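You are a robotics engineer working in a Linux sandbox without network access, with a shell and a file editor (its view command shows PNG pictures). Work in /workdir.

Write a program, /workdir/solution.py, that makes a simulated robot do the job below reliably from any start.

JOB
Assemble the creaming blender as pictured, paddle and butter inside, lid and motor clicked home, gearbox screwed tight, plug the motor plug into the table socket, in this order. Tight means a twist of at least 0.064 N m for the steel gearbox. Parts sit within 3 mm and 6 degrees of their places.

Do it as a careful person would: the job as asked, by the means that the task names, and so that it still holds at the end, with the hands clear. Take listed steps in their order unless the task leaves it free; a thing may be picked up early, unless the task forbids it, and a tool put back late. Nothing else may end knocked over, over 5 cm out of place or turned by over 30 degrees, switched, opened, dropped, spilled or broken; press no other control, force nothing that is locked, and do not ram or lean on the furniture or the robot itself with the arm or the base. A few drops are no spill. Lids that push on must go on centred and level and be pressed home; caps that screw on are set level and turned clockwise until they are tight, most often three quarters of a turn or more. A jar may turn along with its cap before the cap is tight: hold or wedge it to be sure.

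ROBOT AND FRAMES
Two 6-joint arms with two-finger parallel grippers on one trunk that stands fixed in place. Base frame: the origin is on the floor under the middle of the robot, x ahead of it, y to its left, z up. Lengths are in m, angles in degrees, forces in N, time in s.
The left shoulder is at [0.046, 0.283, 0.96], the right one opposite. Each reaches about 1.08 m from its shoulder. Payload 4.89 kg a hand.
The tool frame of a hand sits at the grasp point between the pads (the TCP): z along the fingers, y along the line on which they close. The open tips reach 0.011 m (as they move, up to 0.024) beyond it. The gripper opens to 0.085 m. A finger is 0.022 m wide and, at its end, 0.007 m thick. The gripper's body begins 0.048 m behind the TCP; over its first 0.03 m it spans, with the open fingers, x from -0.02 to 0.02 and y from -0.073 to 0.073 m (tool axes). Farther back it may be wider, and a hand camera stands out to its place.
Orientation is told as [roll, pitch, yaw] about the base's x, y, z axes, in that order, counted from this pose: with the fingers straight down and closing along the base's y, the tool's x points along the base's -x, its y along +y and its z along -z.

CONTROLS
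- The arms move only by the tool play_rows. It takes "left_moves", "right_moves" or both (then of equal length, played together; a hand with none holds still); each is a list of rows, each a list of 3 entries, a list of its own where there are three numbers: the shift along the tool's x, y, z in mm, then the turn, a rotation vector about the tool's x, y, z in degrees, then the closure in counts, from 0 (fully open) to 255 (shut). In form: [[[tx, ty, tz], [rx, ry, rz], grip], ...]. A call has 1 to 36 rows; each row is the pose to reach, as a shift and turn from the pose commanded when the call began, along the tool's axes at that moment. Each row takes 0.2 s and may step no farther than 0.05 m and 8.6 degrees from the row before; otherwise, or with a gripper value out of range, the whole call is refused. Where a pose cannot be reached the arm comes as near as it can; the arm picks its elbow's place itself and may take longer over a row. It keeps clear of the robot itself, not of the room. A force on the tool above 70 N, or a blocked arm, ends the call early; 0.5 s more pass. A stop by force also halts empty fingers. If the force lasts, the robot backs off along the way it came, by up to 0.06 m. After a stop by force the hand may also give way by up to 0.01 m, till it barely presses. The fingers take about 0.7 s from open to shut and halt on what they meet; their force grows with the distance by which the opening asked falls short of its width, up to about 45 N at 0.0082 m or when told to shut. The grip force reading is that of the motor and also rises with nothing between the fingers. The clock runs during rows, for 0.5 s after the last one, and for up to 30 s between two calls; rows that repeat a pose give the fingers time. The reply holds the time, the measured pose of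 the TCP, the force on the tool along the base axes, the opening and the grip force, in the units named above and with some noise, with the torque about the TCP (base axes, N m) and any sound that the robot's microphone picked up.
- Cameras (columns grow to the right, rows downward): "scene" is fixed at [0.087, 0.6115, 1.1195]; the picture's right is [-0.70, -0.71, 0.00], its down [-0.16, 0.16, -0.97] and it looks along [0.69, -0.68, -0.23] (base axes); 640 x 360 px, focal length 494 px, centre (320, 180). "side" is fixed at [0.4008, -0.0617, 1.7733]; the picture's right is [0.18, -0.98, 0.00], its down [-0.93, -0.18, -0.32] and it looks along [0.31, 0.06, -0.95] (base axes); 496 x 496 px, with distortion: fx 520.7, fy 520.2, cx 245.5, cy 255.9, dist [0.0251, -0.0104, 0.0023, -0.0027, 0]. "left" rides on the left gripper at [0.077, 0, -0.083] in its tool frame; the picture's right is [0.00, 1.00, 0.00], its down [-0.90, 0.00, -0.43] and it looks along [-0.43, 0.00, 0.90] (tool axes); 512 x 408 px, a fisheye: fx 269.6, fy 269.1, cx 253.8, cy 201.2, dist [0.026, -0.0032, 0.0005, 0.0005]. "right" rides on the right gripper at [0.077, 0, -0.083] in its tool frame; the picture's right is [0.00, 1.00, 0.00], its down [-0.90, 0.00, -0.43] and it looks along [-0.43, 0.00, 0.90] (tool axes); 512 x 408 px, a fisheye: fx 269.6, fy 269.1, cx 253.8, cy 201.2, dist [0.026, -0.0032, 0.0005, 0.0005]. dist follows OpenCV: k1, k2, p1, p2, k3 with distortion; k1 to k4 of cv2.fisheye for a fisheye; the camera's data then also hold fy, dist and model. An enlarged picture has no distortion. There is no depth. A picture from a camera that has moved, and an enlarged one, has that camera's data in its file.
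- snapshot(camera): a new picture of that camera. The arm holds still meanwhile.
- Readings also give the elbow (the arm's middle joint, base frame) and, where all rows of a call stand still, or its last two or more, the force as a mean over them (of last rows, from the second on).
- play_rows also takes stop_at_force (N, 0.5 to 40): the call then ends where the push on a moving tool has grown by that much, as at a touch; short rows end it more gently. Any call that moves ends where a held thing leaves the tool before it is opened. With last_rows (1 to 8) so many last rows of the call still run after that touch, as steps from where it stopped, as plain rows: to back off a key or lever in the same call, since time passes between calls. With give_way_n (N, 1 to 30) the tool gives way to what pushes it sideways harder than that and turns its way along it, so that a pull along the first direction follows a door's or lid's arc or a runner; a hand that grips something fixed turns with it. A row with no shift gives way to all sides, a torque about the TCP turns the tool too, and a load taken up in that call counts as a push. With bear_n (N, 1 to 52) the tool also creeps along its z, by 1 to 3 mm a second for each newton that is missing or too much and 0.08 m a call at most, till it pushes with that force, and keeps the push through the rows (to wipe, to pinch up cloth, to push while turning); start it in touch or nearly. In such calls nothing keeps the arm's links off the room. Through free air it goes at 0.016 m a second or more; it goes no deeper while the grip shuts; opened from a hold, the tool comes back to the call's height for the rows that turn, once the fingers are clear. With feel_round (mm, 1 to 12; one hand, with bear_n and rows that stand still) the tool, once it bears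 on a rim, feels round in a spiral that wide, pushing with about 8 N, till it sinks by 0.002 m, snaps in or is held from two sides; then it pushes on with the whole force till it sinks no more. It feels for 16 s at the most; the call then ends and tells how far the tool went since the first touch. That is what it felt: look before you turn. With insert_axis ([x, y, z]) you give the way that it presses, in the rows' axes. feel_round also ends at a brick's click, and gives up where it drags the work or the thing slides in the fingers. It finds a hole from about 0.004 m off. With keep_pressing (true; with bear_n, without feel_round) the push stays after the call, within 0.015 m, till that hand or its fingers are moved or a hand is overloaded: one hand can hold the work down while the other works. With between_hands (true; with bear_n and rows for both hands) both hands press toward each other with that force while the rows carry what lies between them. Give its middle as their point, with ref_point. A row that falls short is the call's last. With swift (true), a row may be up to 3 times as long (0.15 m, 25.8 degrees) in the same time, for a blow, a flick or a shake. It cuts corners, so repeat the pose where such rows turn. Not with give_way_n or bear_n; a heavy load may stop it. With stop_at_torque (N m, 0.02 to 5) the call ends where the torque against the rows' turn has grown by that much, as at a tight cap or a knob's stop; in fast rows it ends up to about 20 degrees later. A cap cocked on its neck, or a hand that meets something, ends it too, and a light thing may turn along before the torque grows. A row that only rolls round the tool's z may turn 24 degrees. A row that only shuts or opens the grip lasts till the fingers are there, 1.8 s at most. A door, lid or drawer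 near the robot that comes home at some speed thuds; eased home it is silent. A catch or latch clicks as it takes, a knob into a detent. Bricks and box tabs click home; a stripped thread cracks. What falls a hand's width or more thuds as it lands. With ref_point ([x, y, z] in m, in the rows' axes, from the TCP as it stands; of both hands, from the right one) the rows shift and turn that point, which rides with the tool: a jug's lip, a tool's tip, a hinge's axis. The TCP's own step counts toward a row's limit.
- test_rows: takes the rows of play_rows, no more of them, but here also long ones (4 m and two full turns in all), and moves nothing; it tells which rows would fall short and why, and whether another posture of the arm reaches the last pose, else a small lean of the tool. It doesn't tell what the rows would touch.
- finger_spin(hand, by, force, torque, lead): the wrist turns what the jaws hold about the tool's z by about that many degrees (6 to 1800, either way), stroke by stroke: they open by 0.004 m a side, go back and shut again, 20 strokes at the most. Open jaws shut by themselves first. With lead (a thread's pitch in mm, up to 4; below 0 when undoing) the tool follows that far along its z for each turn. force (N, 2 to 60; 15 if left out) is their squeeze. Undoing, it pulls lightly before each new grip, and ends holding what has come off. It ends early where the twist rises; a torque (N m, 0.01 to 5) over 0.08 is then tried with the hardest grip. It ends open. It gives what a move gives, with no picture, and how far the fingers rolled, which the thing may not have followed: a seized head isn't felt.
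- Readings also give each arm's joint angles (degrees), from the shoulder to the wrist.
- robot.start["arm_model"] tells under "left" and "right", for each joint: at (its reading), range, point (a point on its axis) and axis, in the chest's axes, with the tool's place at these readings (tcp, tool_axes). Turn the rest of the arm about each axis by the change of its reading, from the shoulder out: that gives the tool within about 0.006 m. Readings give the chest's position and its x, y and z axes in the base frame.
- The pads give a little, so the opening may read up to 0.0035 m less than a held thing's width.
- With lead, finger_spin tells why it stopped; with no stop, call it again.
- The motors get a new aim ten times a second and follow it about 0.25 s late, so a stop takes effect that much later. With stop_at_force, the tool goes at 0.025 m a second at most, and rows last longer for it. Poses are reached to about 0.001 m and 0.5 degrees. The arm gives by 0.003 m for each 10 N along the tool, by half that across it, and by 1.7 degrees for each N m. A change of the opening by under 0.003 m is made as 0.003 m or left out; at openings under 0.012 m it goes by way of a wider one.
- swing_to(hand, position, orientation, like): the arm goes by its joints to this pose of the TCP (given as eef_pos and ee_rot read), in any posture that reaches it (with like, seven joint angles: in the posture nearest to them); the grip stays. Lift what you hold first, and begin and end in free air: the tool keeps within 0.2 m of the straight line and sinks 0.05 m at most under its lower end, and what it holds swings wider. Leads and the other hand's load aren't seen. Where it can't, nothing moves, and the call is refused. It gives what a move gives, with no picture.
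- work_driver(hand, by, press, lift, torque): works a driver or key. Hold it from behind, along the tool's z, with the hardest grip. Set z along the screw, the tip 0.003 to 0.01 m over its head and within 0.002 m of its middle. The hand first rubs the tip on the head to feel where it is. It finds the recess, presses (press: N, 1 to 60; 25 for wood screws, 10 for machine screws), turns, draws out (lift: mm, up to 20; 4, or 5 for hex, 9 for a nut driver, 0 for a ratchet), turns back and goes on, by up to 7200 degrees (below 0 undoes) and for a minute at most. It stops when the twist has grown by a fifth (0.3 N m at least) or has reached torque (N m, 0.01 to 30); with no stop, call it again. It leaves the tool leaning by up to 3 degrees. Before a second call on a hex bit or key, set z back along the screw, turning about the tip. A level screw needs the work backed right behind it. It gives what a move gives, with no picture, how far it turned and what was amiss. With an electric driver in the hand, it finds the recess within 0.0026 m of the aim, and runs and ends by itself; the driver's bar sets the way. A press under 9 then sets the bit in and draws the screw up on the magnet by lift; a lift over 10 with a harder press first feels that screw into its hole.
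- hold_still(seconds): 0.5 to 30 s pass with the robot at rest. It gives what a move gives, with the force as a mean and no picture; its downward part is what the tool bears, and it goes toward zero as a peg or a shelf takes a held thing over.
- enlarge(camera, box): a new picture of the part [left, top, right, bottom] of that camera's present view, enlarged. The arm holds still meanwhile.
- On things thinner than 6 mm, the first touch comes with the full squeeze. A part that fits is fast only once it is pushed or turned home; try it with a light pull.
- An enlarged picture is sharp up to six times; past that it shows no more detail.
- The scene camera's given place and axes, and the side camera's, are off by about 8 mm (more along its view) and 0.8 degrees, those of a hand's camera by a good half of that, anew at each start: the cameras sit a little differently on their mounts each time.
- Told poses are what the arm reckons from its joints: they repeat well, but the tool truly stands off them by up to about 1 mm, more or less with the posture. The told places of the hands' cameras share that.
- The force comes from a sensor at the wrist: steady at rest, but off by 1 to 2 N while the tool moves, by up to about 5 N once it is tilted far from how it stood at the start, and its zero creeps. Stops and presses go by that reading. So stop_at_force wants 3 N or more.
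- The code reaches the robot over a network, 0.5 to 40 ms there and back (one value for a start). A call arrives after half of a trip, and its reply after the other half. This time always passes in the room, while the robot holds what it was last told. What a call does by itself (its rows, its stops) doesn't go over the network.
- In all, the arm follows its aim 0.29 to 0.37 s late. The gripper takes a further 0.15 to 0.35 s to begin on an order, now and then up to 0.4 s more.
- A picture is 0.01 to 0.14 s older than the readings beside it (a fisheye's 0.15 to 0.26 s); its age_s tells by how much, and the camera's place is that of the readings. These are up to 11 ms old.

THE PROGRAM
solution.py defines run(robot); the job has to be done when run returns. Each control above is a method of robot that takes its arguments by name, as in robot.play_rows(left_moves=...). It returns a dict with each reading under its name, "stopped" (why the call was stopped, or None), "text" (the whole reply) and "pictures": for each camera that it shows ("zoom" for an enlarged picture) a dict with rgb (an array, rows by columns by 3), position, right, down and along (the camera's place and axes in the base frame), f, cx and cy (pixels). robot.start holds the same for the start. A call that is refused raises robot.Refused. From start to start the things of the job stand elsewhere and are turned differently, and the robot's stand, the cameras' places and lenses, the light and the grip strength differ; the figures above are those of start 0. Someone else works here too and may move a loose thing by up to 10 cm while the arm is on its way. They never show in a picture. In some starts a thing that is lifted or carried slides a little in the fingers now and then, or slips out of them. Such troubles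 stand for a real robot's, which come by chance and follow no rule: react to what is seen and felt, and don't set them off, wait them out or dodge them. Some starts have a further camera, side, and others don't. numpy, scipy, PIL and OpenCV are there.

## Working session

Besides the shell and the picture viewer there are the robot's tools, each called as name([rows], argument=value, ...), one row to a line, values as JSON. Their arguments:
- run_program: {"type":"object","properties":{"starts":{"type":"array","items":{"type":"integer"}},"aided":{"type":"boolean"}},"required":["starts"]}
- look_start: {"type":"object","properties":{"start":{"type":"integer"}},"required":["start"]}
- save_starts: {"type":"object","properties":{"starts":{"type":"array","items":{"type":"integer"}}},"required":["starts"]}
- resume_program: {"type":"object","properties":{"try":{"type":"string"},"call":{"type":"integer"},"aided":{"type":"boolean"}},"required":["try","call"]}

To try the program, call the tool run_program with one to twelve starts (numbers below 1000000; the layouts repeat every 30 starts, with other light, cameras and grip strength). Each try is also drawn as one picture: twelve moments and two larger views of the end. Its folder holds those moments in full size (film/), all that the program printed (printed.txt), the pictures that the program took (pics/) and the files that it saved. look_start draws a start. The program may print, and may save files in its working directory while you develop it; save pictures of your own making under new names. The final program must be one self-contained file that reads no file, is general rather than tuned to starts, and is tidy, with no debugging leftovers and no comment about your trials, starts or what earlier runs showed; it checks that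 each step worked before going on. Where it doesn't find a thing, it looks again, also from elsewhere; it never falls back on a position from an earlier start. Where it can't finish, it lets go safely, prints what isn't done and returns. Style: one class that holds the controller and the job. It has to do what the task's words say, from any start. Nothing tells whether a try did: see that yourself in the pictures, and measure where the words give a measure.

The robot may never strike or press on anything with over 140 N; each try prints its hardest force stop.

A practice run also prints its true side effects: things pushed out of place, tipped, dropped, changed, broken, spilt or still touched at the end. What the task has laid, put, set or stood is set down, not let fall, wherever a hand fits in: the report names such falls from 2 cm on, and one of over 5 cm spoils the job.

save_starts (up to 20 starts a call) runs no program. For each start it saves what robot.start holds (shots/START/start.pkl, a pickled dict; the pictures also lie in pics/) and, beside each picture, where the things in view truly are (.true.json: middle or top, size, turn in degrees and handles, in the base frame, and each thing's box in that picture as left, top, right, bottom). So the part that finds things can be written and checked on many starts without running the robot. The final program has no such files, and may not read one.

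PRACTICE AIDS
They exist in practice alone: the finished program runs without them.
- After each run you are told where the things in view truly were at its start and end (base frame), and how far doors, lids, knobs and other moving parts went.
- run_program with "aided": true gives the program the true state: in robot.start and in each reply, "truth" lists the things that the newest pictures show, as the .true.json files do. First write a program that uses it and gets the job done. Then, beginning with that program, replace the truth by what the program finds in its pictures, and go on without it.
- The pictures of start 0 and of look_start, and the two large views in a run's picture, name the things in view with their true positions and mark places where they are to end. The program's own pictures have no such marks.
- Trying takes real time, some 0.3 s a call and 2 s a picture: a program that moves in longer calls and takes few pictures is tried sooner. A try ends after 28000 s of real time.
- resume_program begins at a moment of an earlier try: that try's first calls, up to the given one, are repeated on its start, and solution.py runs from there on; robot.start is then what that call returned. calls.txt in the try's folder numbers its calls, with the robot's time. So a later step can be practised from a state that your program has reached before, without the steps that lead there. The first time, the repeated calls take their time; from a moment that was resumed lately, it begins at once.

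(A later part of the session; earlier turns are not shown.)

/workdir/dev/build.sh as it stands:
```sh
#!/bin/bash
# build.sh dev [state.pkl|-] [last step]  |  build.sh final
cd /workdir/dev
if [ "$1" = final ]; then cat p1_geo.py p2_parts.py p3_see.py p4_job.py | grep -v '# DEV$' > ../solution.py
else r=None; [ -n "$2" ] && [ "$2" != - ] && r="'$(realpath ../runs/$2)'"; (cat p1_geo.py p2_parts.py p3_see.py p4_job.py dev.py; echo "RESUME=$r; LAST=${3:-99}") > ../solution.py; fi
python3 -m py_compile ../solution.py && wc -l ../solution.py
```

```bash
cd /workdir; sed -n 1,460p dev/p4_job.py
```

```text
# ---------------------------------------------------------------- the job

HANDS = dict(left=1, right=-1)
LOOSE = 31 * MM  # the opening that lets go of butter inside the tub
PUSH_GAP = 16 * MM  # between a part and the middle of the fingertips when a push begins
CUBES = ('butter 1', 'butter 2')
PARTS = ('tub', 'socket', 'holder', 'lid', 'gearbox', 'motor', 'plug', 'paddle', *CUBES)

# Where the left hand looks at the table from (x, y, z, yaw, tilt), and where it waits. The right hand mirrors it.
SURVEY = [(0.70, 0.20, 1.05, 0, 25), (0.68, 0.27, 1.06, 0, 0), (0.78, 0.17, 1.06, 65, 0),
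          (0.80, 0.24, 1.06, -60, 20), (0.82, 0.20, 1.06, -100, -10), (0.86, 0.22, 1.06, -160, 0)]
ASIDE = [(0, 0, 0, 0, 0), (-0.08, -0.03, -0.02, 10, 0), (0.01, 0.08, 0, -15, 8)]
WAITING = (0.47, 0.42, 1.08, 0, 0)

# The places over the table at which one hand may pass a part to the other.
OFFERS = [(x, y, z) for x in (0.66, 0.76) for y in (-0.04, 0.08) for z in (0.15, 0.22, 0.3)]


def station(hand, x, y, z, yaw, tilt):
    return pose([x, HANDS[hand] * y, z]) @ turn(Z, HANDS[hand] * yaw) @ turn(Y, -tilt) @ DOWN


def kind(name):
    return name.split()[0]


def require(condition, trouble):
    if not condition:
        raise RuntimeError(trouble)


class Assembler:
    """Moves the two arms and does the job. What goes wrong raises RuntimeError, and the step is tried again."""

    def __init__(self, robot):
        self.robot = robot
        self.reading = dict(robot.start)
        self.arms = {hand: arm_geometry(robot.start['arm_model'][hand], np.array(robot.start['chest position']))
                     for hand in HANDS}
        self.lenses = {hand: dict(robot.start['pictures'][hand]) for hand in HANDS}
        self.cameras = {hand: between(self.tool(hand), camera_pose(self.lenses[hand])) for hand in HANDS}
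        self.corrections = {}  # from told to true camera poses, in the tool's frame
        self.openings = dict.fromkeys(HANDS, OPEN)
        self.hand = 'left'  # the hand at work
        self.held = self.in_hand = self.taken_from = None  # the part it holds, its pose in the hand and before
        self.grips = None  # the kind of grip in use
        self.clicked = self.cord_in_way = False
        self.table = self.extent = self.bare = self.cords = self.first_survey = None
        self.walls = np.zeros((0, 3))
        self.misses = 0  # the surveys that did not show all parts
        self.at = {}  # where the parts are
        self.gone = {}  # where a close look did not find them
        self.stack = ['tub']  # the parts that are in or on the tub

    # ---- the robot

    def call(self, control, **arguments):
        reply = getattr(self.robot, control)(**arguments)
        self.reading.update(reply)
        sounds = reply['text'].partition('heard')[2].partition('\n')[0]
        self.clicked |= 'snap' in sounds or 'click' in sounds
        return reply

    def tool(self, hand=None):
        hand = hand or self.hand
        angles = Rotation.from_euler('xyz', self.reading[hand + '_ee_rot'], degrees=True)
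        return pose(self.reading[hand + '_eef_pos'], angles.as_matrix()) @ DOWN

    def play(self, paths, **options):
        """One call that takes each hand through its poses. Returns why it stopped, if it did."""
        for hand, path in paths.items():
            moves, closure = between(self.tool(hand), path), round(255 * (1 - self.openings[hand] / OPEN))
            options[hand + '_moves'] = [[shift, spun, closure] for shift, spun
                                        in zip((place(moves) / MM).tolist(), rotvec(moves).tolist())]
        stopped = self.call('play_rows', **options)['stopped']
        if self.held:
            width = self.grips.width
            self.check_hold('left the tool' not in (stopped or '')
                            and self.reading[self.hand + '_width'] > max(width - 7 * MM, width / 2))
        return stopped

    def follow(self, paths, step=0.04, **options):
        """Follows paths of any length to their ends, and comes to rest there."""
        while True:
            paths = {hand: np.vstack([[self.tool(hand)], path]) for hand, path in paths.items()}
            count = int(max(effort(path, step)[-1] for path in paths.values())) + 1
            paths = {hand: spaced(path, count) for hand, path in paths.items()}
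            rows = np.minimum(np.arange(min(count + 2, 36)), count - 1)
            stopped = self.play({hand: path[rows] for hand, path in paths.items()}, **options)
            if stopped or count <= 34:
                return stopped
            paths = {hand: path[rows[-1]:] for hand, path in paths.items()}

    def move(self, *path, step=None):
        stopped = self.follow({self.hand: path}, step or (0.03 if self.held else 0.04))
        require(not stopped, f'the {self.hand} hand was stopped: {stopped}')

    def feel(self, goal, gentle, force=5):
        """Goes straight to a pose, the last stretch gently, unless it touches something. Tells whether it did."""
        way = place(self.tool()) - place(goal)
        if np.linalg.norm(way) > gentle + 5 * MM:
            if self.follow({self.hand: [pose(unit(way) * gentle) @ goal]}, 5 * MM, stop_at_force=force):
                return True
        return gentle > 0 and bool(self.follow({self.hand: [goal]}, 2 * MM, stop_at_force=force))

    def press(self, way, force, **options):
        axis = (way @ self.tool()[:3, :3]).tolist()
        self.play({self.hand: np.array([self.tool()] * 10)}, bear_n=force, insert_axis=axis, **options)

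    def set_opening(self, opening, rows=3):
        self.openings[self.hand] = opening
        self.play({self.hand: np.array([self.tool()] * rows)})

    def check_hold(self, holds):
        if not holds:
            lost, self.held = self.held, None
            require(False, f'the {lost} slipped out of the fingers')

    # ---- room and routes

    def obstacles(self, but=(), cord=False):
        """The surfaces of all that stands on the table, for distance queries, and maybe the room of the hanging cord."""
        skins = [apply(T, SKINS[kind(name)]) for name, T in self.at.items() if name != self.held and name not in but]
        if cord and 'motor' in self.at and self.held != 'motor' and lean(self.at['motor']) < 30:
            top = place(self.at['motor']) + 0.21 * Z
            foot = place(self.at['socket']) + 0.07 * unit(top - place(self.at['socket'])) * [1, 1, 0]
            skins.append(np.linspace(top + ring(40, 0, 12), foot, 25).reshape(-1, 3))
        return cKDTree(np.vstack([self.walls] + skins))

    def balls(self, hand, loaded=True):
        """A hand and what it holds as balls in the tool's frame."""
        if not self.held or hand != self.hand:
            return hand_balls(self.openings[hand])
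        load = apply(self.in_hand, SKINS[kind(self.held)])
        load = load[np.unique(np.round(load / 0.008), axis=0, return_index=True)[1]]
        return np.vstack([hand_balls(self.grips.width)] + [np.c_[load, np.full(len(load), 0.004)]] * loaded)

    def room(self, hand, poses, balls, obstacles):
        """The clearance of hand and arm at each pose, up to 5 cm. The table is known better, so its gap counts more."""
        corners = linkage(self.arms[hand], joints(self.arms[hand], poses)[0])[1]
        links = np.hstack([corners[:, :-1] + np.diff(corners, axis=1) * share for share in (0.4, 0.6, 0.8, 1)])
        centres, radii = np.hstack([apply(poses, balls[:, :3]), links]), np.r_[balls[:, 3], [0.05] * links.shape[1]]
        near = obstacles.query(centres, distance_upper_bound=0.1)[0] - radii
        return np.minimum(np.minimum(near, 4 * (centres[..., 2] - radii - self.table)).min(1), 0.05)

    def strain(self, hand, poses, balls, obstacles):
        """How awkward each of an array of tool poses is: infinite where it is out of reach or touches something."""
        cost, good = np.full(poses.shape[:-2], np.inf), reaches(self.arms[hand], poses)
        good &= (poses[..., 2, :3] @ balls[:, :3].T - balls[:, 3]).min(-1) + poses[..., 2, 3] > self.table
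        if good.any():
            q, slack = joints(self.arms[hand], poses[good])
            room = self.room(hand, poses[good], balls, obstacles)
            cost[good] = np.where(room > 2 * MM, 4 * np.exp(-room / 0.012) + 0.4 * np.exp(-slack / 0.02)
                                  + 0.3 * ((q[:, 4] - 90) / 60) ** 2 + 0.2 * (q[:, 5] / 170) ** 4, np.inf)
        return cost

    def raised(self, hand, poses, height):
        """Poses lifted until nothing of hand and load is under a height, and drawn in to stay within reach."""
        balls, arm = self.balls(hand), self.arms[hand]
        lowest = (apply(poses, balls[:, :3])[..., 2] - balls[:, 3]).min(-1)
        poses = pose(np.outer(np.maximum(height - lowest, 0), Z)) @ poses
        for _ in range(3):
            inward = unit((arm['base'] - place(poses)) * [1, 1, 0])
            poses = pose(inward * np.maximum(0.005 - joints(arm, poses)[1], 0)[:, None]) @ poses
        return poses

    def route(self, hand, goal):
        """The lowest clear way to a pose: up, across by the joints, and down."""
        arm, ends, balls = self.arms[hand], np.array([self.tool(hand), goal]), self.balls(hand)
        if self.table is None:
            return linkage(arm, np.linspace(*joints(arm, ends)[0], 30))[0]
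        obstacles = self.obstacles(cord=True)
        end_room, best = self.room(hand, ends, balls, obstacles), (np.inf, None)
        for height in [0] * int(effort(ends, 1)[-1] < 0.16) + [0.11, 0.16, 0.22, 0.28, 0.35, 0.42]:
            across = linkage(arm, np.linspace(*joints(arm, self.raised(hand, ends, self.table + height))[0], 30))[0]
            path = np.vstack([ends[:1], self.raised(hand, across, self.table + height), ends[1:]])
            probes, run = spaced(path, 40), np.linspace(0, effort(path, 1)[-1], 41)[1:]
            wanted = np.minimum(np.minimum(end_room[0] + 0.1 * run, end_room[1] + 0.1 * (run[-1] - run)), 0.035)
            lack = max((wanted - 3 * MM - self.room(hand, probes, balls, obstacles)).max(), 0)
            best = min(best, (lack + 0.01 * height, path), key=lambda option: option[0])
            if not lack:
                break
        return best[1]

    def travel(self, goal):
        self.move(*self.route(self.hand, goal))

    def use(self, hand):
        """Makes a hand the one at work, and sends the other to wait."""
        for other in set(HANDS) - {hand}:
            if gap(self.tool(other), station(other, *WAITING)) > 0.02:
                self.hand, self.openings[other] = other, OPEN
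                self.travel(station(other, *WAITING))
        self.hand = hand

    # ---- looking

    def view(self, hand, tool):
        """The camera's data for a pose of its hand."""
        return dict(self.lenses[hand], eye=tool @ self.corrections[hand] @ self.cameras[hand])

    def picture(self, hand, points=None):
        """A picture from a hand: the whole view, or the part that shows some points."""
        tool = self.tool(hand)
        if points is None:
            picture = self.call('snapshot', camera=hand)['pictures'][hand]
        else:
            size = np.array(self.lenses[hand]['rgb'].shape[1::-1])
            pixels = np.clip(project(self.view(hand, tool), points), 0, size)
            middle, half = (pixels.max(0) + pixels.min(0)) / 2, np.ptp(pixels, axis=0).max() / 2 + 22
            box = np.clip([middle - half, middle + half], 0, size).astype(int).ravel().tolist()
            picture = self.call('enlarge', camera=hand, box=box)['pictures']['zoom']
        eye = tool @ self.corrections.get(hand, pose()) @ between(tool, camera_pose(picture))
        return dict(picture, eye=eye, tool=tool, hand=hand)

    def cover(self, tool, loaded=True):
        """The balls with which the hand at work hides things from its camera."""
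        balls = self.balls(self.hand, loaded)
        balls = balls[balls[:, 2] > -0.09]
        return np.c_[apply(tool, balls[:, :3]), balls[:, 3] + MM]

    def survey(self):
        """Pictures of the table from all the stations that are clear. After a miss the stations lie elsewhere."""
        self.openings = dict.fromkeys(HANDS, OPEN)
        pictures = []
        for view in np.add(SURVEY, ASIDE[self.misses % len(ASIDE)]):
            goals = {hand: station(hand, *view) for hand in HANDS}
            if self.table is not None:
                obstacles = self.obstacles(cord=True)
                goals = {hand: goal for hand, goal in goals.items()
                         if self.room(hand, goal[None], hand_balls(OPEN), obstacles)[0] > 0.03}
            if goals:
                stopped = self.follow({hand: self.route(hand, goal) for hand, goal in goals.items()})
                require(not stopped, f'the survey was stopped: {stopped}')
                pictures += [self.picture(hand) for hand in goals]
        self.follow({hand: self.route(hand, station(hand, *WAITING)) for hand in HANDS})
        return pictures

    def map_table(self, pictures):
        """Calibrates the cameras, then finds the table's height by the tub's rim, its extent and what stands on it."""
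        for hand in set(HANDS) - set(self.corrections):
            own = [picture for picture in pictures if picture['hand'] == hand]
            mount = calibrate(own)
            self.corrections[hand] = self.cameras[hand] @ mount @ np.linalg.inv(self.cameras[hand])
            for picture in own:
                picture['eye'] = picture['eye'] @ mount
        anywhere = np.ones(FIELD.shape[:2], bool)
        score, x, y, _, height = max(
            (*likely_places(SHAPES['tub'], pose(), {85: grain(level(pictures, z + 0.085))}, 0, anywhere, 1)[0], z)
            for z in np.arange(0.68, 0.81, 0.01))
        tub, quality = fit(SHAPES['tub'], pose([x, y, height]), pictures, (4, 4, 8, 0, 0, 0))
        require(quality > 0.35, 'the tub was not found')
        self.table, self.first_survey = tub[2, 3], pictures
        self.extent = table_top(pictures, self.table)[1]

    def put(self, name, T):
        """Notes where a part is. The parts of the stack move together."""
        if name in self.stack and name in self.at:
            shift = pose(place(T) - place(self.at[name]))
            self.at.update({other: shift @ self.at[other] for other in self.stack})
        self.at[name] = pose(place(T)) if name == 'tub' else T

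    def taken(self, margin, but=()):
        """The cells on which the parts stand."""
        return np.any([footprint(apply(T, SKINS[kind(name)]), margin) for name, T in self.at.items()
                       if name not in but and name != self.held] + [self.extent & False], 0)

    def others(self, where=True):
        """The corners of the large things on the table that are no parts."""
        return things(where & self.extent & ~self.bare & ~self.taken(0.014))

    def map_boards(self):
        """Notes the boards that lean at the back of the table, well behind the socket."""
        back = self.at['socket'][:3, 0]
        boards = self.others((FIELD - place(self.at['socket'])[:2]) @ back[:2] > 0.17)
        self.walls = np.vstack([self.walls] + [wall(corners, self.table, back) for corners in boards])

    def guesses(self, name, pictures, last, near):
        """Poses at which a part may lie, the likeliest first, each with its rank and the play in its turn.

        Away from its last pose, it is sought where the table differs from how it first looked. After a miss, it is
        sought anywhere.
        """
        model, rests = SHAPES[kind(name)], RESTS[kind(name)]
        free = self.extent & ~self.taken(0, [name, 'holder'] + self.stack * (kind(name) == 'butter'))
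        if name == 'paddle':
            free &= cv2.erode(self.extent.astype(np.uint8), disc(0.014)).astype(bool) & ~self.taken(0.012, [name])
            if last is None and self.misses % 2 == 0:
                for corners in self.others():
                    free &= ~footprint(corners, 0.012)
        if kind(name) == 'butter':
            tones = np.nan_to_num(level(pictures, self.table + 0.03))
            free &= (tones[..., 1] - tones[..., 2] > 0.18) & (tones[..., 1] > 0)
        searches = [(self.table, free, *rest) for rest in rests]
        if name in SEATS and 'tub' in self.at:
            seated = self.table + SEATS[name]
            if name in self.stack:
                searches = [(seated, free | self.taken(0, set(self.at) - set(self.stack)), pose(), *rests[0][1:])]
            elif name == self.due():
                searches.append((seated, around(self.at['tub'], 0.02), pose(), *rests[0][1:]))
        found = []
        if name == 'plug' and last is not None:
            found += [(0, self.at['socket'] @ pose(-out * X) @ PLUGGED, 0) for out in (3 * MM, 12 * MM)]
        for foot, allowed, rest, heights, span in searches:
            edge_maps, known = {height: grain(level(pictures, foot + height * MM)) for height in heights}, None
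            if near or last is not None and self.misses % 2 == 0:
                elsewhere = ~footprint(apply(last, SKINS[kind(name)]), 0.01)
                known = {height: grain(level(self.first_survey, foot + height * MM)) * elsewhere for height in heights}
            places = likely_places(model, rest, edge_maps, span, allowed & (not near or around(last, 0.15)), 20, known)
            flips = [0] if span < 360 else [0, 90, 180, 270] if name == 'gearbox' else [0, 180]
            found += [(rank, pose([x, y, foot]) @ turn(Z, yaw + flip) @ rest, 8 * (span > 0))
                      for rank, (_, x, y, yaw) in enumerate(places) for flip in flips]
        return sorted(found, key=lambda guess: guess[0])

    def detect(self, name, pictures, last, near=False):
        """Searches pictures for a part, anywhere or near its last pose. Tells whether it was found."""
        best, enough = (0, None), 0.45 if near else 0.36
        qs = []  # DEV
        for rank, guess, play in self.guesses(name, pictures, last, near):
            if rank and best[0] > max(0.58 - 0.04 * rank, enough + 0.03):
                break
            T, quality = fit(SHAPES[kind(name)], guess, pictures, (4, 4, 1.5, 0, 0, play), count=140 if near else 60)
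            quality -= 0.1 * (name in self.gone and gap(T, self.gone[name]) < 0.02)
            best = max(best, (quality, T), key=lambda option: option[0])
            qs.append(quality)  # DEV
        self.log('detect', name, len(qs), np.round(sorted(qs)[::-1][:4], 2), np.argmax(qs + [0]), best[0] and round(lean(best[1])))  # DEV
        if best[0] > enough:
            self.put(name, best[1])
        return best[0] > enough

    def find_parts(self):
        """Surveys the table and notes where the stack and all loose parts are. Returns the pictures and what is missing."""
        pictures = self.survey()
        if self.table is None:
            self.map_table(pictures)
        self.bare = table_top(pictures, self.table)[0] & self.extent
        self.cords = cv2.dilate(bright_lines(level(pictures, self.table + 3 * MM), 0.1).astype(np.uint8), disc(0.008))
        before, self.at = self.at, {name: T for name, T in self.at.items() if name in self.stack}
        sought = [self.top()] + [name for name in PARTS if name not in self.stack]
        missing = [name for name in sought if not self.detect(name, pictures, before.get(name)) and name != 'holder']
        self.at = {**before, **self.at}
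        self.misses += bool(missing)
        if not len(self.walls) and not missing:
            self.map_boards()
        return pictures, missing

    def due(self):
        """The part that goes on the stack next."""
        return next((name for name in ('paddle', 'lid', 'gearbox', 'motor') if name not in self.stack), None)

    def top(self):
        """The part by which the stack is seen best."""
        return [name for name in self.stack if name in ('tub', 'lid', 'gearbox')][-1]

    def viewpoint(self, name, near):
        """A pose close to a given one, from which the camera sees much of a part."""
        ahead = unit(np.cross(near[:3, 1], Z))
        shifts = np.array([up * Z + far * ahead for up in (0, 0.04, 0.08, 0.13)
                           for far in (0, 0.04, -0.04, 0.08, -0.08, 0.13, -0.13)])
        poses = pose(shifts) @ near
        points = outline(SHAPES[kind(name)], self.at[name], place(self.view(self.hand, near)['eye']), 60)[0]
        seen = np.array([in_view(self.view(self.hand, T), points, self.cover(T)).mean() for T in poses])
        strain = self.strain(self.hand, poses, self.balls(self.hand), self.obstacles())
        return poses[np.argmax(seen - 1.5 * np.linalg.norm(shifts, axis=1) - 0.1 * np.minimum(strain, 100))]

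    def measure(self, name, picture=None):
        """Refines a part's pose by a close picture. Tells whether it was there."""
        model, T = SHAPES[kind(name)], self.at[name]
        picture = picture or self.picture(self.hand, apply(T, SKINS[kind(name)]))
        yaw = 6 * (kind(name) in ('paddle', 'butter', 'plug', 'socket') or 45 < lean(T) < 135)
        rocks = [0] if name in self.stack + ['socket'] else [dict(plug=5, motor=1).get(name, 0), 8]
        fits = [fit(model, T, [picture], (3, 3, 1 + rock / 3, rock, rock, yaw), cover=self.cover(picture['tool']))
                for rock in rocks]
        T, quality = fits[-1 if fits[-1][1] > fits[0][1] + 0.08 else 0]
        self.log('measure', name, T, quality, picture)  # DEV
        if quality > 0.37:
            self.put(name, T)
        return quality > 0.37

    def look_around(self, name):
        """Searches the surroundings of a part's place from two heights. Tells whether it was found."""
        pictures = [self.picture(self.hand)]
        self.travel(self.raised(self.hand, pose(0.07 * Z) @ self.tool()[None], self.table + 0.12)[0])
        return self.detect(name, pictures + [self.picture(self.hand)], self.at[name], near=True)

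    def locate(self, name, near):
        """Measures a part from near a pose. If it is gone, searches for it and returns False."""
        self.travel(self.viewpoint(name, near))
        if self.measure(name):
            return True
        before = self.at[name]
        if not self.look_around(name):
            require(not self.held, f'the {name} is not where it was')
            if name not in self.stack:
                self.gone[name] = before
            pictures, missing = self.find_parts()
            found = self.detect(name, pictures, self.at[name]) if name in self.stack else name not in missing
            require(found, f'the {name} was not found')
        return gap(self.at[name], before) < 3 * MM and np.linalg.norm(rotvec(between(before, self.at[name]))) < 5

    def measure_held(self, also=np.zeros((0, 3))):
        """Measures how the part lies in the fingers, which let it slide and swing in the plane of their pads.

        Returns the picture, which shows some more points too.
        """
        tool, model = self.tool(), SHAPES[kind(self.held)]
        picture = self.picture(self.hand, np.vstack([apply(tool @ self.in_hand, SKINS[kind(self.held)]), also]))
        soft, cover, quality = kind(self.held) == 'butter', self.cover(tool, False), -1
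        starts = [(2.5, slide, swing) for slide in (0, 0.012, 0.024) for swing in (0, 15, -15, 30, -30, 45, -45)]
        for k, slide, swing in [(1, 0, 0)] + starts[:1 if soft else None]:
            found = fit(model, pose(-slide * Z) @ tool @ turn(Y, swing) @ self.in_hand, [picture],
                        ((0.4 if soft else 3) * k, 0.7, 3 * k, 1, 3 * k, 1), 0.005 * k, axes=tool, cover=cover)
            if found[1] > quality + 0.04:
                T, quality = found
            if quality > 0.56:
                break
        self.log('held', self.held, T, quality, picture)  # DEV
        if soft:
            _, green, blue = sample(picture['rgb'], project(picture, apply(T, model['middle'][None, None])))[0, 0]
            self.check_hold(green > 1.45 * blue)
        require(quality > 0.36, f'the {self.held} lies askew in the fingers')
        self.in_hand = between(tool, T)
        return picture

    # ---- taking and placing

    def seat_costs(self, hand, name, tools, opening, way=None):
        """How awkward it is to come to tool poses from above or along a way, and to leave them along the fingers."""
        if kind(name) == 'butter' and way is not None:
            tools, opening = pose(0.035 * Z) @ tools, LOOSE
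        balls, obstacles = hand_balls(opening), self.obstacles([name])
        cost = self.strain(hand, tools, balls, obstacles)
        good = np.isfinite(cost)
        for stage in (pose(0.05 * (Z if way is None else -way)) @ tools[good], tools[good] @ pose(-0.05 * Z)):
            cost[good] = np.maximum(cost[good], self.strain(hand, stage, balls, obstacles))
        return cost

    def placing_costs(self, hand, name, grips, goals, way, extra=0):
        """For each hold, how awkward the best of some goals is."""
        costs = self.seat_costs(hand, name, goals[:, None] @ grips.holds, grips.opening, way)
        return (costs + np.reshape(extra, (-1, 1))).min(0)

    def choose_grip(self, name, grips, goals=None, way=None, extra=0):
        """The best hand, turn and hold for taking a part, if need be to one of some poses, or None."""
        best = (np.inf, None)
        for hand in HANDS:
            cost = self.seat_costs(hand, name, self.at[name] @ grips.turns[:, None] @ grips.holds, grips.opening)
            cost += np.linspace(0, 1, len(grips.holds)) + 0.1 * (hand != self.hand)
            cost += 0.3 * np.abs(grips.turns[:, None, 2, 1] > 0)
            if goals is not None and np.isfinite(cost).any():
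                cost += self.placing_costs(hand, name, grips, goals, way, extra)
            i, j = np.unravel_index(cost.argmin(), cost.shape)
            best = min(best, (cost[i, j], (hand, grips.turns[i], grips.holds[j])), key=lambda option: option[0])
        self.log('grip', name, round(best[0], 2), best[1] and (best[1][0], np.round(joints(self.arms[best[1][0]], self.at[name] @ best[1][1] @ best[1][2])[0]), round(180 - lean(self.at[name] @ best[1][1] @ best[1][2]))))  # DEV
        return best[1]

    def choose_goal(self, goals, way=None, extra=0):
        """The number of the pose to which the held part is brought most easily."""
```

```bash
cd /workdir; sed -n 461,920p dev/p4_job.py; cat dev/dev.py
```

```text
        arm, tools = self.arms[self.hand], goals @ np.linalg.inv(self.in_hand)
        cost = self.seat_costs(self.hand, self.held, tools, self.grips.opening, way) + extra
        cost += np.abs(joints(arm, tools)[0] - joints(arm, self.tool())[0]).sum(1) / 800
        require(np.isfinite(cost.min()), f'the {self.held} cannot be brought to its place in this grip')
        return cost.argmin()

    def grasp(self, name, grips, turned_by, hold, back=0.05):
        """Comes to a part along the fingers and closes them on it."""
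        tool, self.openings[self.hand] = self.at[name] @ turned_by @ hold, grips.opening
        self.travel(tool @ pose(-back * Z))
        if self.feel(tool, 0) and np.linalg.norm(place(tool) - place(self.tool())) > 4 * MM:
            self.move(self.tool() @ pose(-back * Z))
            require(False, f'the fingers met something on their way to the {name}')
        if kind(name) == 'butter':
            self.pinch(grips.width)
        else:
            self.set_opening(max(grips.width - 14 * MM, 0))
        found = self.reading[self.hand + '_width']
        self.log('grasp', name, found, self.reading[self.hand + '_grip_force'])  # DEV
        if abs(found - grips.width) > 3 * MM:
            self.let_go(grips.opening, back)
            require(False, f'the fingers did not close well on the {name}')
        self.held, self.grips = name, grips
        self.in_hand = np.linalg.inv(turned_by @ hold if name == 'paddle' else hold)
        self.taken_from = tool @ self.in_hand

    def pinch(self, width):
        """Closes on something soft in short steps, just until the fingers feel it."""
        for squeeze in (1 * MM, 1.35 * MM):
            self.set_opening(width - squeeze + 3.4 * MM, 5)
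            self.set_opening(width - squeeze, 6)
            if self.reading[self.hand + '_grip_force'] > 0.6:
                break

    def let_go(self, opening=None, back=0.05):
        self.held = None
        self.set_opening(opening or self.grips.opening)
        self.move(self.tool() @ pose(-back * Z), step=0.02)

    def take(self, name, grips, goals=lambda: None, way=None, extra=0):
        """Picks a part up so that it can go to one of the poses that goals() gives. Tells whether a grip allows that."""
        for _ in range(4):
            choice = self.choose_grip(name, grips, goals(), way, extra)
            if not choice:
                return False
            hand, turned_by, hold = choice
            self.use(hand)
            self.openings[hand] = grips.opening
            if self.locate(name, self.at[name] @ turned_by @ hold @ pose(-0.05 * Z)):
                self.grasp(name, grips, turned_by, hold)
                in_socket = name == 'plug' and gap(self.at[name], self.at['socket'] @ PLUGGED) < 0.02
                in_socket &= self.at[name][2, 3] > self.table + 0.025
                self.move(pose(0.05 * (-self.at['socket'][:3, 0] if in_socket else Z)) @ self.tool(), step=0.015)
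                self.log('lifted', self.reading[hand + '_force'], self.reading[hand + '_wrist_torque'], np.round((self.tool() @ self.in_hand)[:3, 2], 2))  # DEV
                return True
        require(False, f'the {name} could not be measured')

    def set_down(self, goals, extra=0):
        """Sets the held part down on the table, at the best of some poses."""
        name, T = self.held, goals[self.choose_goal(goals, None, extra)]
        aim = lambda height: pose(height * Z) @ T @ np.linalg.inv(self.in_hand)
        self.travel(aim(0.04))
        try:
            self.measure_held()
        except RuntimeError:
            require(self.held, f'the {name} was lost on the way')
        self.move(aim(0.04))
        self.feel(aim(-4 * MM), 0.014)
        self.put(name, self.tool() @ self.in_hand)
        self.let_go()

    def spots(self, name, wish):
        """Poses on bare spots of the table for a part, and how poorly each suits. wish(poses) adds to that."""
        free = (self.bare | footprint(apply(self.at[name], SKINS[kind(name)]), 0.02)) & self.extent
        free &= ~self.taken(0, self.stack if name == 'tub' else [name])
        space = cv2.distanceTransform(free.astype(np.uint8), cv2.DIST_L2, 3) * GRID
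        room = cv2.distanceTransform((free | ~self.extent).astype(np.uint8), cv2.DIST_L2, 3) * GRID
        places = FIELD[::8, ::8][space[::8, ::8] > 0.02]
        rests = dict(motor=ROUND[::2] @ RESTS['motor'][1][0], plug=ROUND[::2], paddle=ROUND[:18:3]).get(name, pose()[None])
        poses = (pose(np.c_[places, np.full(len(places), self.table)])[:, None] @ rests).reshape(-1, 4, 4)
        under = cells(apply(poses, SKINS[kind(name)][::17]))
        cost = 3 * np.exp(-room[under].min(1) / 0.03) + 3 * self.cords[under].max(1) + wish(poses)
        cost[space[under].min(1) < 4 * MM] = np.inf
        turns = ROUND[::2] if len(rests) == 1 else pose()[None]
        best = np.argsort(cost)[:200 // len(turns)]
        require(np.isfinite(cost[best]).any(), f'there is no free spot for the {name}')
        return (poses[best, None] @ turns).reshape(-1, 4, 4), np.repeat(cost[best], len(turns))

    def handy(self, name):
        """Tells for poses of a part on the table how poorly it could be taken on from there."""
        middle, socket = pose([0.72, 0, 0]), self.at['socket']
        if name == 'motor':
            return lambda T: 4 * gap(T @ pose(0.25 * Z), socket) + 4 * gap(T @ pose(0.08 * Z), middle) + T[:, 0, 2]
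        if name == 'plug':
            return lambda T: 6 * gap(T, socket @ pose(-0.13 * X)) - 1.5 * T[:, :3, 0] @ socket[:3, 0]
        return lambda T: 6 * gap(T, middle)

    def shift(self, name, wish):
        """Moves a part to a bare spot of the table, or pushes it free if no grip gets at it."""
        goals, extra = self.spots(name, wish)
        if self.take(name, MOVING[kind(name)], lambda: goals, None, extra):
            self.set_down(goals, extra)
        else:
            self.nudge(name, wish)

    def plan_push(self, name, wish):
        """The hand, the first pose and the shift of the push that gives a part the most room."""
        skin, balls = apply(self.at[name], SKINS[kind(name)]), hand_balls(0)
        everything, others = self.obstacles(), self.obstacles(self.stack if name == 'tub' else [name])
        middle, best = skin.mean(0) * [1, 1, 0], (np.inf, None)
        for along in ROUND[::2]:
            way, side = along[:3, :2].T
            shifts = np.outer(np.arange(0, 0.11, 0.01), way)
            swept = skin[::5] + shifts[:, None]
            clear = others.query(swept, distance_upper_bound=0.1)[0].min(1)
            free = np.cumprod((clear > min(clear[0], 5 * MM) - 2 * MM) & self.extent[cells(swept)].all(1))
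            gain = np.where(free, 8 * np.exp(-clear / 0.025) + wish(pose(shifts) @ self.at[name]), np.inf)[2:]
            for height in [h for h in (0.005, 0.014, 0.035, 0.048) if h < np.ptp(skin[:, 2]) - 5 * MM and free[2]]:
                met = skin[(np.abs((skin - middle) @ side) < 0.011) & (skin[:, 2] > self.table + height)]
                back = ((met - middle) @ way).min(initial=0) - PUSH_GAP
                tools = pose(middle + back * way + (self.table + height) * Z) @ along @ PUSHES
                shift = shifts[2 + gain.argmin()] + 0.008 * way
                stages = [(tools, everything), (tools @ pose(-0.06 * Z), everything),
                          (pose(shift / 2) @ tools, others), (pose(shift) @ tools, others)]
                for hand in HANDS:
                    cost = np.max([self.strain(hand, poses, balls, near) for poses, near in stages], 0)
                    best = min(best, (gain.min() + cost.min() + 60 * height, (hand, tools[cost.argmin()], shift)),
                               key=lambda option: option[0])
        require(best[1], f'the {name} is out of reach')
        self.log('push', name, round(best[0], 2), best[1][0], place(best[1][1]), best[1][1][:3, 2], best[1][2])  # DEV
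        return best[1]

    def nudge(self, name, wish):
        """Pushes a part over the table with the shut fingertips."""
        hand, start, shift = self.plan_push(name, wish)
        self.use(hand)
        self.openings[hand] = OPEN
        if self.locate(name, start @ pose(-0.1 * Z)):
            self.set_opening(0)
            self.travel(start @ pose(-0.06 * Z))
            if not self.feel(start, 0):
                self.feel(pose(shift) @ start, 0, 15)
                self.put(name, pose((place(self.tool()) - place(start)) * [1, 1, 0] - 0.008 * unit(shift)) @ self.at[name])
                self.move(pose(-5 * MM * unit(shift)) @ self.tool())
            self.move(self.tool() @ pose(-0.1 * Z))
            self.openings[hand] = OPEN
            self.locate(name, self.tool())

    def plan_hand_over(self, taker, goals, way):
        """Where the held part is best offered to the other hand, and that hand's turn and hold on it."""
        grips, giving = FITTING[self.held], np.linalg.inv(self.in_hand)
        own, other, obstacles = hand_balls(self.grips.width + 0.016), hand_balls(grips.opening), self.obstacles()
        taking = (grips.turns[:, None] @ grips.holds).reshape(-1, 4, 4)
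        apart = np.array([(cdist(points, apply(giving, own[:, :3])) - other[:, 3:] - own[:, 3]).min()
                          for points in apply(taking, other[:, :3])])
        hold_costs = np.where(apart > 3 * MM, 4 * np.exp(-apart / 0.012), np.inf)
        hold_costs += np.tile(self.placing_costs(taker, self.held, grips, goals, way), len(grips.turns))
        holds = np.argsort(hold_costs)[:60]
        poses = (pose(np.add(OFFERS, self.table * Z))[:, None] @ pose(R=Rotation.random(500, 0).as_matrix())).reshape(-1, 4, 4)

        def costs(hand, tools, balls):
            from_own_side = HANDS[hand] * tools[..., 1, 2] < -0.35
            cost = np.full(from_own_side.shape, np.inf)
            cost[from_own_side] = self.strain(hand, tools[from_own_side], balls, obstacles)
            return cost

        offers = costs(self.hand, poses @ giving, self.balls(self.hand)) + 4 * place(poses)[:, 2]
        best = np.argsort(offers)[:150]
        tools = poses[best, None] @ taking[holds]
        cost = offers[best, None] + hold_costs[holds] + np.maximum(costs(taker, tools, other),
                                                                   costs(taker, tools @ pose(-0.09 * Z), other))
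        i, j = np.unravel_index(cost.argmin(), cost.shape)
        self.log('hand over', cost[i, j], apart[holds[j]], np.round(tools[i, j][:3, 2:].T, 2), np.round((poses[best[i]] @ giving)[:3, 2], 2))  # DEV
        require(np.isfinite(cost[i, j]), f'the {self.held} cannot be passed to the other hand')
        turn_number, hold_number = divmod(holds[j], len(grips.holds))
        return poses[best[i]], grips.turns[turn_number], grips.holds[hold_number]

    def hand_over(self, goals, way):
        """Passes the held part to the other hand, in a grip with which it can go to one of some poses."""
        name, giver, opening = self.held, self.hand, self.grips.opening
        taker, = set(HANDS) - {giver}
        offer, turned_by, hold = self.plan_hand_over(taker, goals, way)
        self.travel(offer @ np.linalg.inv(self.in_hand))
        self.measure_held()
        self.move(offer @ np.linalg.inv(self.in_hand))
        self.at[name], self.hand, self.held = offer, taker, None
        try:
            self.grasp(name, FITTING[name], turned_by, hold, 0.09)
        except RuntimeError:
            self.travel(station(taker, *WAITING))
            self.hand, self.held = giver, name
            raise
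        self.hand = giver
        self.let_go(opening, 0.09)
        self.use(taker)
        self.held = name

    def fetch(self, name, goals, way):
        """Gets a part into a hand, in a grip with which it can go to one of the poses that goals() gives."""
        for _ in range(5):
            if self.take(name, FITTING[kind(name)], goals, way):
                return
            if name not in RIGHTING or lean(self.at[name]) < 45:
                self.shift(name, self.handy(name))
            elif self.take(name, RIGHTING[name]):
                return self.hand_over(goals(), way)
            else:
                self.nudge(name, self.handy(name))
        require(False, f'no grip takes the {name} to its place')

    def line_up(self, base, seats, way, hover, extra=0):
        """Brings the held part to hover before the best of its seats on a base. Returns its pose when home there."""
        sight, located = self.top() if base == 'tub' else base, False
        aim = lambda: pose(-hover * way) @ self.at[base] @ seat @ np.linalg.inv(self.in_hand)
        for _ in range(9):
            seat = seats[self.choose_goal(self.at[base] @ seats, way, extra)]
            if not located:
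                self.travel(self.viewpoint(sight, pose(-0.035 * way) @ aim()))
                self.measure_held()
                located = self.locate(sight, aim())
                continue
            self.travel(aim())
            view = self.view(self.hand, self.tool())
            points = outline(SHAPES[sight], self.at[sight], place(view['eye']))[0]
            seen = in_view(view, points, self.cover(self.tool()))
            picture = self.measure_held(points[seen])
            located = seen.mean() < 0.5 or self.measure(sight, picture)
            off = between(self.tool(), aim())
            if located and np.linalg.norm(place(off)) < 2.5 * MM and np.linalg.norm(rotvec(off)) < 2:
                self.move(aim())
                return self.at[base] @ seat
        require(False, f'the {self.held} could not be lined up with the {sight}')

    def short_of(self, home, way):
        """How far the held part still has to go along a way."""
        return (place(home) - place(self.tool() @ self.in_hand)) @ way

    def insert(self, name, base, seats, hover, play, way=-Z, extra=0):
        """Takes a part and feels it into a seat until it is at most play short of home. Returns its home."""
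        self.fetch(name, lambda: self.at[base] @ seats, way)
        for attempt in range(3):
            home = self.line_up(base, seats, way, hover, extra)
            above, self.clicked = self.tool(), False
            self.feel(pose(3 * MM * way) @ home @ np.linalg.inv(self.in_hand), min(hover, 0.032))
            self.log('touch', name, round(self.short_of(home, way) / MM, 1))  # DEV
            if self.short_of(home, way) > play and attempt:
                self.press(way, 10, feel_round=4)
            if self.short_of(home, way) <= play:
                return home
            self.move(above, step=0.01)
        require(False, f'the {name} does not go into its place')

    def click_home(self, home, way):
        """Presses the held part until it clicks."""
        for force in (26, 34, 44, 52):
            if not self.clicked:
                self.press(way, force)
                self.log('press', force, round(self.short_of(home, way) / MM, 1), self.clicked)  # DEV
        if not self.clicked:
            self.move(pose(-0.03 * way) @ self.tool(), step=0.01)
            require(False, f'the {self.held} did not click')

    def leave(self, name, home):
        """Lets go of a part that is in its place on the stack, and looks whether it stays there."""
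        self.at[name] = home
        self.stack.append(name)
        self.let_go()
        self.locate(name, self.tool())

    def leave_loose(self, name, home):
        """The same for a part that nothing holds in its place."""
        try:
            self.leave(name, home)
            if name == 'paddle':
                foot = self.at[name]
                self.locate('tub', self.tool())
                require(gap(foot, self.at['tub']) < 5 * MM, 'the paddle is not on its pin')
        except RuntimeError:
            self.stack.remove(name)
            raise

    # ---- the steps

    def seats(self, name):
        return pose(SEATS[name] * Z) @ ROUND

    def butter_slack(self, poses):
        """The reach to spare, straight down over some poses, of the hand that gets at the butter."""
        cubes = [self.at[name] for name in CUBES if name not in self.stack]
        arm = min(self.arms.values(), key=lambda arm: max(gap(T, pose(arm['base'])) for T in cubes))
        return joints(arm, pose(place(poses) + 0.15 * Z) @ DOWN)[1]

    def reach_into_tub(self):
        """Moves the tub nearer if the butter could not be put into it where it stands."""
        tub, fitted = self.at['tub'], 'paddle' in self.stack
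        if self.butter_slack(self.at['paddle'] @ BESIDE_BLADES if fitted else tub[None]).min() < (0.007 if fitted else 0.011):
            self.shift('tub', lambda T: np.where(self.butter_slack(T) > (0.04 if fitted else 0.015), 0, np.inf)
                       + 8 * gap(T, tub) + 5 * gap(T, self.at['socket']))

    def find_all(self):
        pictures, missing = self.find_parts()
        require(not missing, 'not found: ' + ', '.join(missing))
        self.cord_in_way = cord_near(pictures, self.at['tub'])

    def make_room(self):
        if self.cord_in_way:
            self.shift('motor', self.handy('motor'))
            self.find_all()
        self.reach_into_tub()

    def fit_paddle(self):
        """Sets the paddle on its pin, turned so that both sides of its blades are within reach."""
        seats = self.seats('paddle')
        slack = self.butter_slack((self.at['tub'] @ seats)[:, None] @ BESIDE_BLADES).min(1)
        extra = 300 * np.maximum(0.012 - slack, 0)
        self.leave_loose('paddle', self.insert('paddle', 'tub', seats, 0.09, 4 * MM, extra=extra))

    def add_butter(self, name):
        """Sets a cube on the tub's floor, on a free side of the blades."""
        if gap(self.at[name], self.at['tub']) < 0.05:
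            return self.stack.append(name)
        self.reach_into_tub()
        seats = BESIDE_BLADES
        for other in set(CUBES) - {name}:
            if gap(self.at[other], self.at['tub']) < 0.05:
                seats = seats[[np.argmax(gap(self.at['paddle'] @ seats, self.at[other]))]]
        self.fetch(name, lambda: self.at['paddle'] @ seats, -Z)
        home = self.line_up('paddle', seats, -Z, 0.1)
        self.feel(pose(2 * MM * Z) @ home @ np.linalg.inv(self.in_hand), 0.02, 4)
        self.log('touch', name, round(self.short_of(home, -Z) / MM, 1))  # DEV
        if self.short_of(home, -Z) > 0.016:
            self.move(pose(0.1 * Z) @ home @ np.linalg.inv(self.in_hand), step=0.01)
            require(False, f'the {name} does not go down into the tub')
        self.held, self.at[name] = None, home
        self.set_opening(LOOSE)
        self.move(pose(0.1 * Z) @ self.tool(), step=0.015)
        self.travel(self.viewpoint(name, self.tool()))
        require((self.measure(name) or self.look_around(name))
                and gap(self.at[name], self.at['tub']) < 0.05, f'the {name} is not in the tub')
        self.stack.append(name)

    def click_on(self, name, hover, play):
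        if name not in self.stack:
            home = self.insert(name, 'tub', self.seats(name), hover, play)
            self.click_home(home, -Z)
            self.leave(name, home)

    def set_gearbox(self):
        self.leave_loose('gearbox', pose(3 * MM * Z) @ self.insert('gearbox', 'tub', self.seats('gearbox'), 0.045, 6 * MM))

    def tighten_gearbox(self):
        """Turns the gearbox clockwise, in the longest strokes that there is room for, until the twist rises."""
        turns, hold = turn(Z, -np.arange(0, 720, 5)), grips((0, 0, 24), 12, 52, [0])[0]
        for _ in range(8):
            best = (0, None, None)
            for hand in HANDS:
                free = self.seat_costs(hand, 'gearbox', self.at['gearbox'] @ turns @ hold, FITTING['gearbox'].opening) < 2.5
                runs = [np.argmin(np.r_[free[k:k + 60], False]) for k in range(72)]
                best = max(best, (max(runs) + 0.5 * (hand == self.hand), hand, np.argmax(runs)), key=lambda run: run[0])
            length, hand, first = best
            require(length > 7, 'there is no room to turn the gearbox')
            self.use(hand)
            self.openings[hand] = FITTING['gearbox'].opening
            if not self.locate('gearbox', self.at['gearbox'] @ turns[first] @ hold @ pose(-0.05 * Z)):
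                continue
            self.grasp('gearbox', FITTING['gearbox'], turns[first], hold)
            try:
                tight = self.twist(5 * (int(length) - 5))
            finally:
                self.let_go()
            if tight:
                self.at['gearbox'][2, 3] = self.at['tub'][2, 3] + SEATS['gearbox']
                return
        require(False, 'the gearbox does not get tight')

    def twist(self, degrees):
        """One stroke of at most so many degrees. Tells whether the gearbox held against twice the twist asked for."""
        start, rest = self.tool(), self.reading[self.hand + '_wrist_torque'][2]
        roll = lambda angles, **options: self.play({self.hand: self.tool() @ turn(Z, angles)}, bear_n=4, **options)
        for done in range(0, degrees, 150):
            stopped = roll(np.arange(5, min(degrees - done, 150) + 1, 5), stop_at_torque=0.1)
            self.log('roll', stopped, self.reading[self.hand + '_wrist_torque'], np.round(place(self.tool()) - place(start), 4), heading(self.tool()[:3, 0]) - heading(start[:3, 0]))  # DEV
            for _ in range(5 * bool(stopped)):
                roll(np.r_[1:5, 4, 4, 4])
                self.log('roll', self.reading[self.hand + '_wrist_torque'], rest)  # DEV
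                if self.reading[self.hand + '_wrist_torque'][2] - rest > 0.128:
                    return True
            if stopped:
                break
        return False

    def plug_in(self):
        way, off = self.at['socket'][:3, 0], lambda: place(between(self.at['socket'] @ PLUGGED, self.at['plug']))
        if np.linalg.norm(off()) > 4 * MM:
            home = self.insert('plug', 'socket', PLUGGED[None], 0.028, 14.5 * MM, way)
            self.click_home(home, way)
            self.at['plug'] = home
            self.let_go()
        self.locate('plug', self.at['plug'] @ FITTING['plug'].holds[0] @ pose(-0.05 * Z))
        require(np.linalg.norm(off()) < 4 * MM, 'the plug is not in the socket')

    def put_away(self):
        """Sets the held part down again: where it came from, or else on a bare spot."""
        goals, extra = self.spots(self.held, self.handy(self.held))
        if self.taken_from[2, 3] < self.table + 0.05:
            goals, extra = np.vstack([goals, [self.taken_from]]), np.r_[extra, extra.min()]
        self.set_down(goals, extra)

    def recover(self):
        """After a trouble: puts away what is held and looks at everything anew."""
        if self.held:
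            self.put_away()
        if self.table is not None:
            self.find_parts()

    def do_job(self):
        steps = [('find the parts', self.find_all), ('make room', self.make_room), ('fit the paddle', self.fit_paddle),
                 ('add the first butter cube', lambda: self.add_butter('butter 1')),
                 ('add the second butter cube', lambda: self.add_butter('butter 2')),
                 ('click the lid on', lambda: self.click_on('lid', 0.035, 4 * MM)), ('set the gearbox on', self.set_gearbox),
                 ('screw the gearbox tight', self.tighten_gearbox), ('click the motor in', lambda: self.click_on('motor', 0.028, 6 * MM)),
                 ('plug the motor in', self.plug_in)]
        steps = steps[self.first_step:]  # DEV
        while steps and self.attempt(*steps[0]):
            steps.pop(0)
        try:
            if self.held:
                self.put_away()
            self.use(None)
        except (RuntimeError, self.robot.Refused) as trouble:
            print('Could not draw the hands clear:', trouble)
        print('Not done: ' + '; '.join(label for label, _ in steps) if steps else 'The blender is assembled and plugged in.')

    def attempt(self, label, step):
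        """Does a step, with some more tries if it goes wrong. Tells whether it worked."""
        for count in range(5):
            try:
                if count:
                    self.recover()
                step()
                return True
            except (RuntimeError, self.robot.Refused) as trouble:
                print(f'Could not {label}: {trouble}.')
        return False


def run(robot):
    Assembler(robot).do_job()


# ---------------------------------------------------------------- development harness
import pickle, time, os, traceback
np.set_printoptions(suppress=True, precision=4, linewidth=200)
KEY={'round creaming tub':'tub','creaming paddle':'paddle','butter cube':'butter','creaming tub lid':'lid','steel gearbox':'gearbox','blender motor':'motor','motor plug':'plug','table socket':'socket'}
CENTRE=dict(tub=(0,0,42.5),paddle=(0,0,46),butter=(0,0,13),lid=(0,0,17),gearbox=(0,0,23),motor=(0,0,94),plug=(9.5,0,9),socket=(11,0,44),holder=(0,0,10))
STATE=('arms','lenses','cameras','corrections','openings','hand','held','in_hand','taken_from','table','bare','extent','walls','at','stack','grips','misses','cord_in_way','cords')
class Dev(Assembler):
    first_step=0; calls=0; last_step=99
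    def __init__(s, robot, state=None):
        s.file=open('log.txt','w',buffering=1); s.looks=[]
        if state:
            s.robot=robot; s.reading=dict(robot.start); s.clicked=False; s.gone={}; s.__dict__.update(pickle.load(open(state,'rb'))); s.load_first(state)
        else: super().__init__(robot)
    def load_first(s,state):
        import glob
        s.first_path=getattr(s,'first_path',None) or [f for f in sorted(glob.glob('/workdir/runs/*_'+os.path.dirname(state).split('_')[-1]+'/state0.pkl')) if f.split('/')[-2]<=os.path.dirname(state).split('/')[-1]][-1].replace('state0','survey1')
        if getattr(s,'cords',None) is None: s.cords=np.zeros(FIELD.shape[:2],np.uint8)
        s.first_survey=pickle.load(open(s.first_path,'rb'))['pictures']
        for p in s.first_survey: p['eye']=p['tool']@s.corrections[p['hand']]@s.cameras[p['hand']]
    def call(s, control, **kw):
        r=super().call(control, **kw); s.calls+=1
        extra=[l[:160] for l in r['text'].split('\n') if l and not l.startswith(('left','right','chest','clock','picture','zoom'))]
        if control=='play_rows' and extra: s.log('   reply',extra,s.reading[s.hand+'_force'])
        if control=='play_rows' and 'left the tool' in r['text']: s.log('   DROP',s.held,np.round(place(s.tool()),3))
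        return r
    def log(s,*a):
        if a[0] in('measure','held'):
            _,name,T,q,pic=a; c=apply(T,np.array([CENTRE[kind(name)]])*MM)[0]
            tr=[t for t in s.reading.get('truth',[]) if KEY.get(t['name'])==kind(name)]; tr=min(tr,key=lambda t:np.linalg.norm(c-t['centre']),default=None)
            old=s.at[name] if a[0]=='measure' else pic['tool']@s.in_hand; ax=np.eye(3) if a[0]=='measure' else pic['tool'][:3,:3]
            s.looks.append(dict(what=a[0],name=name,T=T,old=old,q=q,call=s.calls,truth=tr,cover=s.cover(pic['tool'],a[0]=='measure'),pic={k:v for k,v in pic.items() if k not in('soft','tones')}))
            a=[a[0],name,'q %.2f'%q,'moved',np.round((c-apply(old,np.array([CENTRE[kind(name)]])*MM)[0])@ax*1e3,1),np.round(rotvec(T@np.linalg.inv(old))@ax,1)]
            if tr: a+=['ERR',np.round((c-tr['centre'])*1e3,1),'tilt %.1f/%s'%(lean(T),tr['tilt'])]
        print('#%d %.0fs'%(s.calls,s.reading['clock']),*a,file=s.file)
    def survey(s):
        p=super().survey(); s.surveys=getattr(s,'surveys',0)+1; s.log('survey',len(p))
        pickle.dump(dict(pictures=p,truth=s.reading.get('truth'),start={k:v for k,v in s.robot.start.items()}),open('survey%d.pkl'%s.surveys,'wb')); return p
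    def attempt(s,label,step):
        if s.first_step>s.last_step: return False
        pickle.dump({**{k:getattr(s,k,None) for k in STATE if k!='grips'},'grips':None,'first_step':s.first_step,'calls':s.calls},open('state%d.pkl'%s.first_step,'wb'))
        s.log('=== step',s.first_step,label)
        def logged():
            try: step()
            except Exception as e: s.log('!!!',repr(e)); raise
        ok=super().attempt(label,logged); s.first_step+=1; return ok
def topple(d,name,angle,xy,up=0):
    G=pose([*xy,d.table])@ROUND[::2]@turn(Y,angle)@turn(Z,90*(name=='paddle')); G[:,2,3]+=up+d.table-apply(G[0],SKINS[name])[:,2].min()
    g=MOVING[name]._replace(holds=MOVING[name].holds[3:])
    if name=='paddle': g=g._replace(turns=ROUND[[9,27]]); G=G
    assert d.take(name,g,lambda:G@(turn(Z,90) if name=='paddle' else pose()))
    T=G[d.choose_goal(G)]; aim=lambda h:pose(h*Z)@T@np.linalg.inv(d.in_hand)
    d.travel(aim(0.04)); d.feel(aim(0),0.01); d.put(name,T); d.let_go(OPEN,0.08)
def run(robot):
    d=Dev(robot,RESUME); d.last_step=LAST
    try: d.do_job()
    finally: pickle.dump(d.looks,open('looks.pkl','wb')); d.log('end')
```

```bash
cd /workdir; dev/build.sh final; grep -n "DEV\|self.log\|first_step" solution.py; cp solution.py dev/final_a.py
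```

```text
1568 ../solution.py
```

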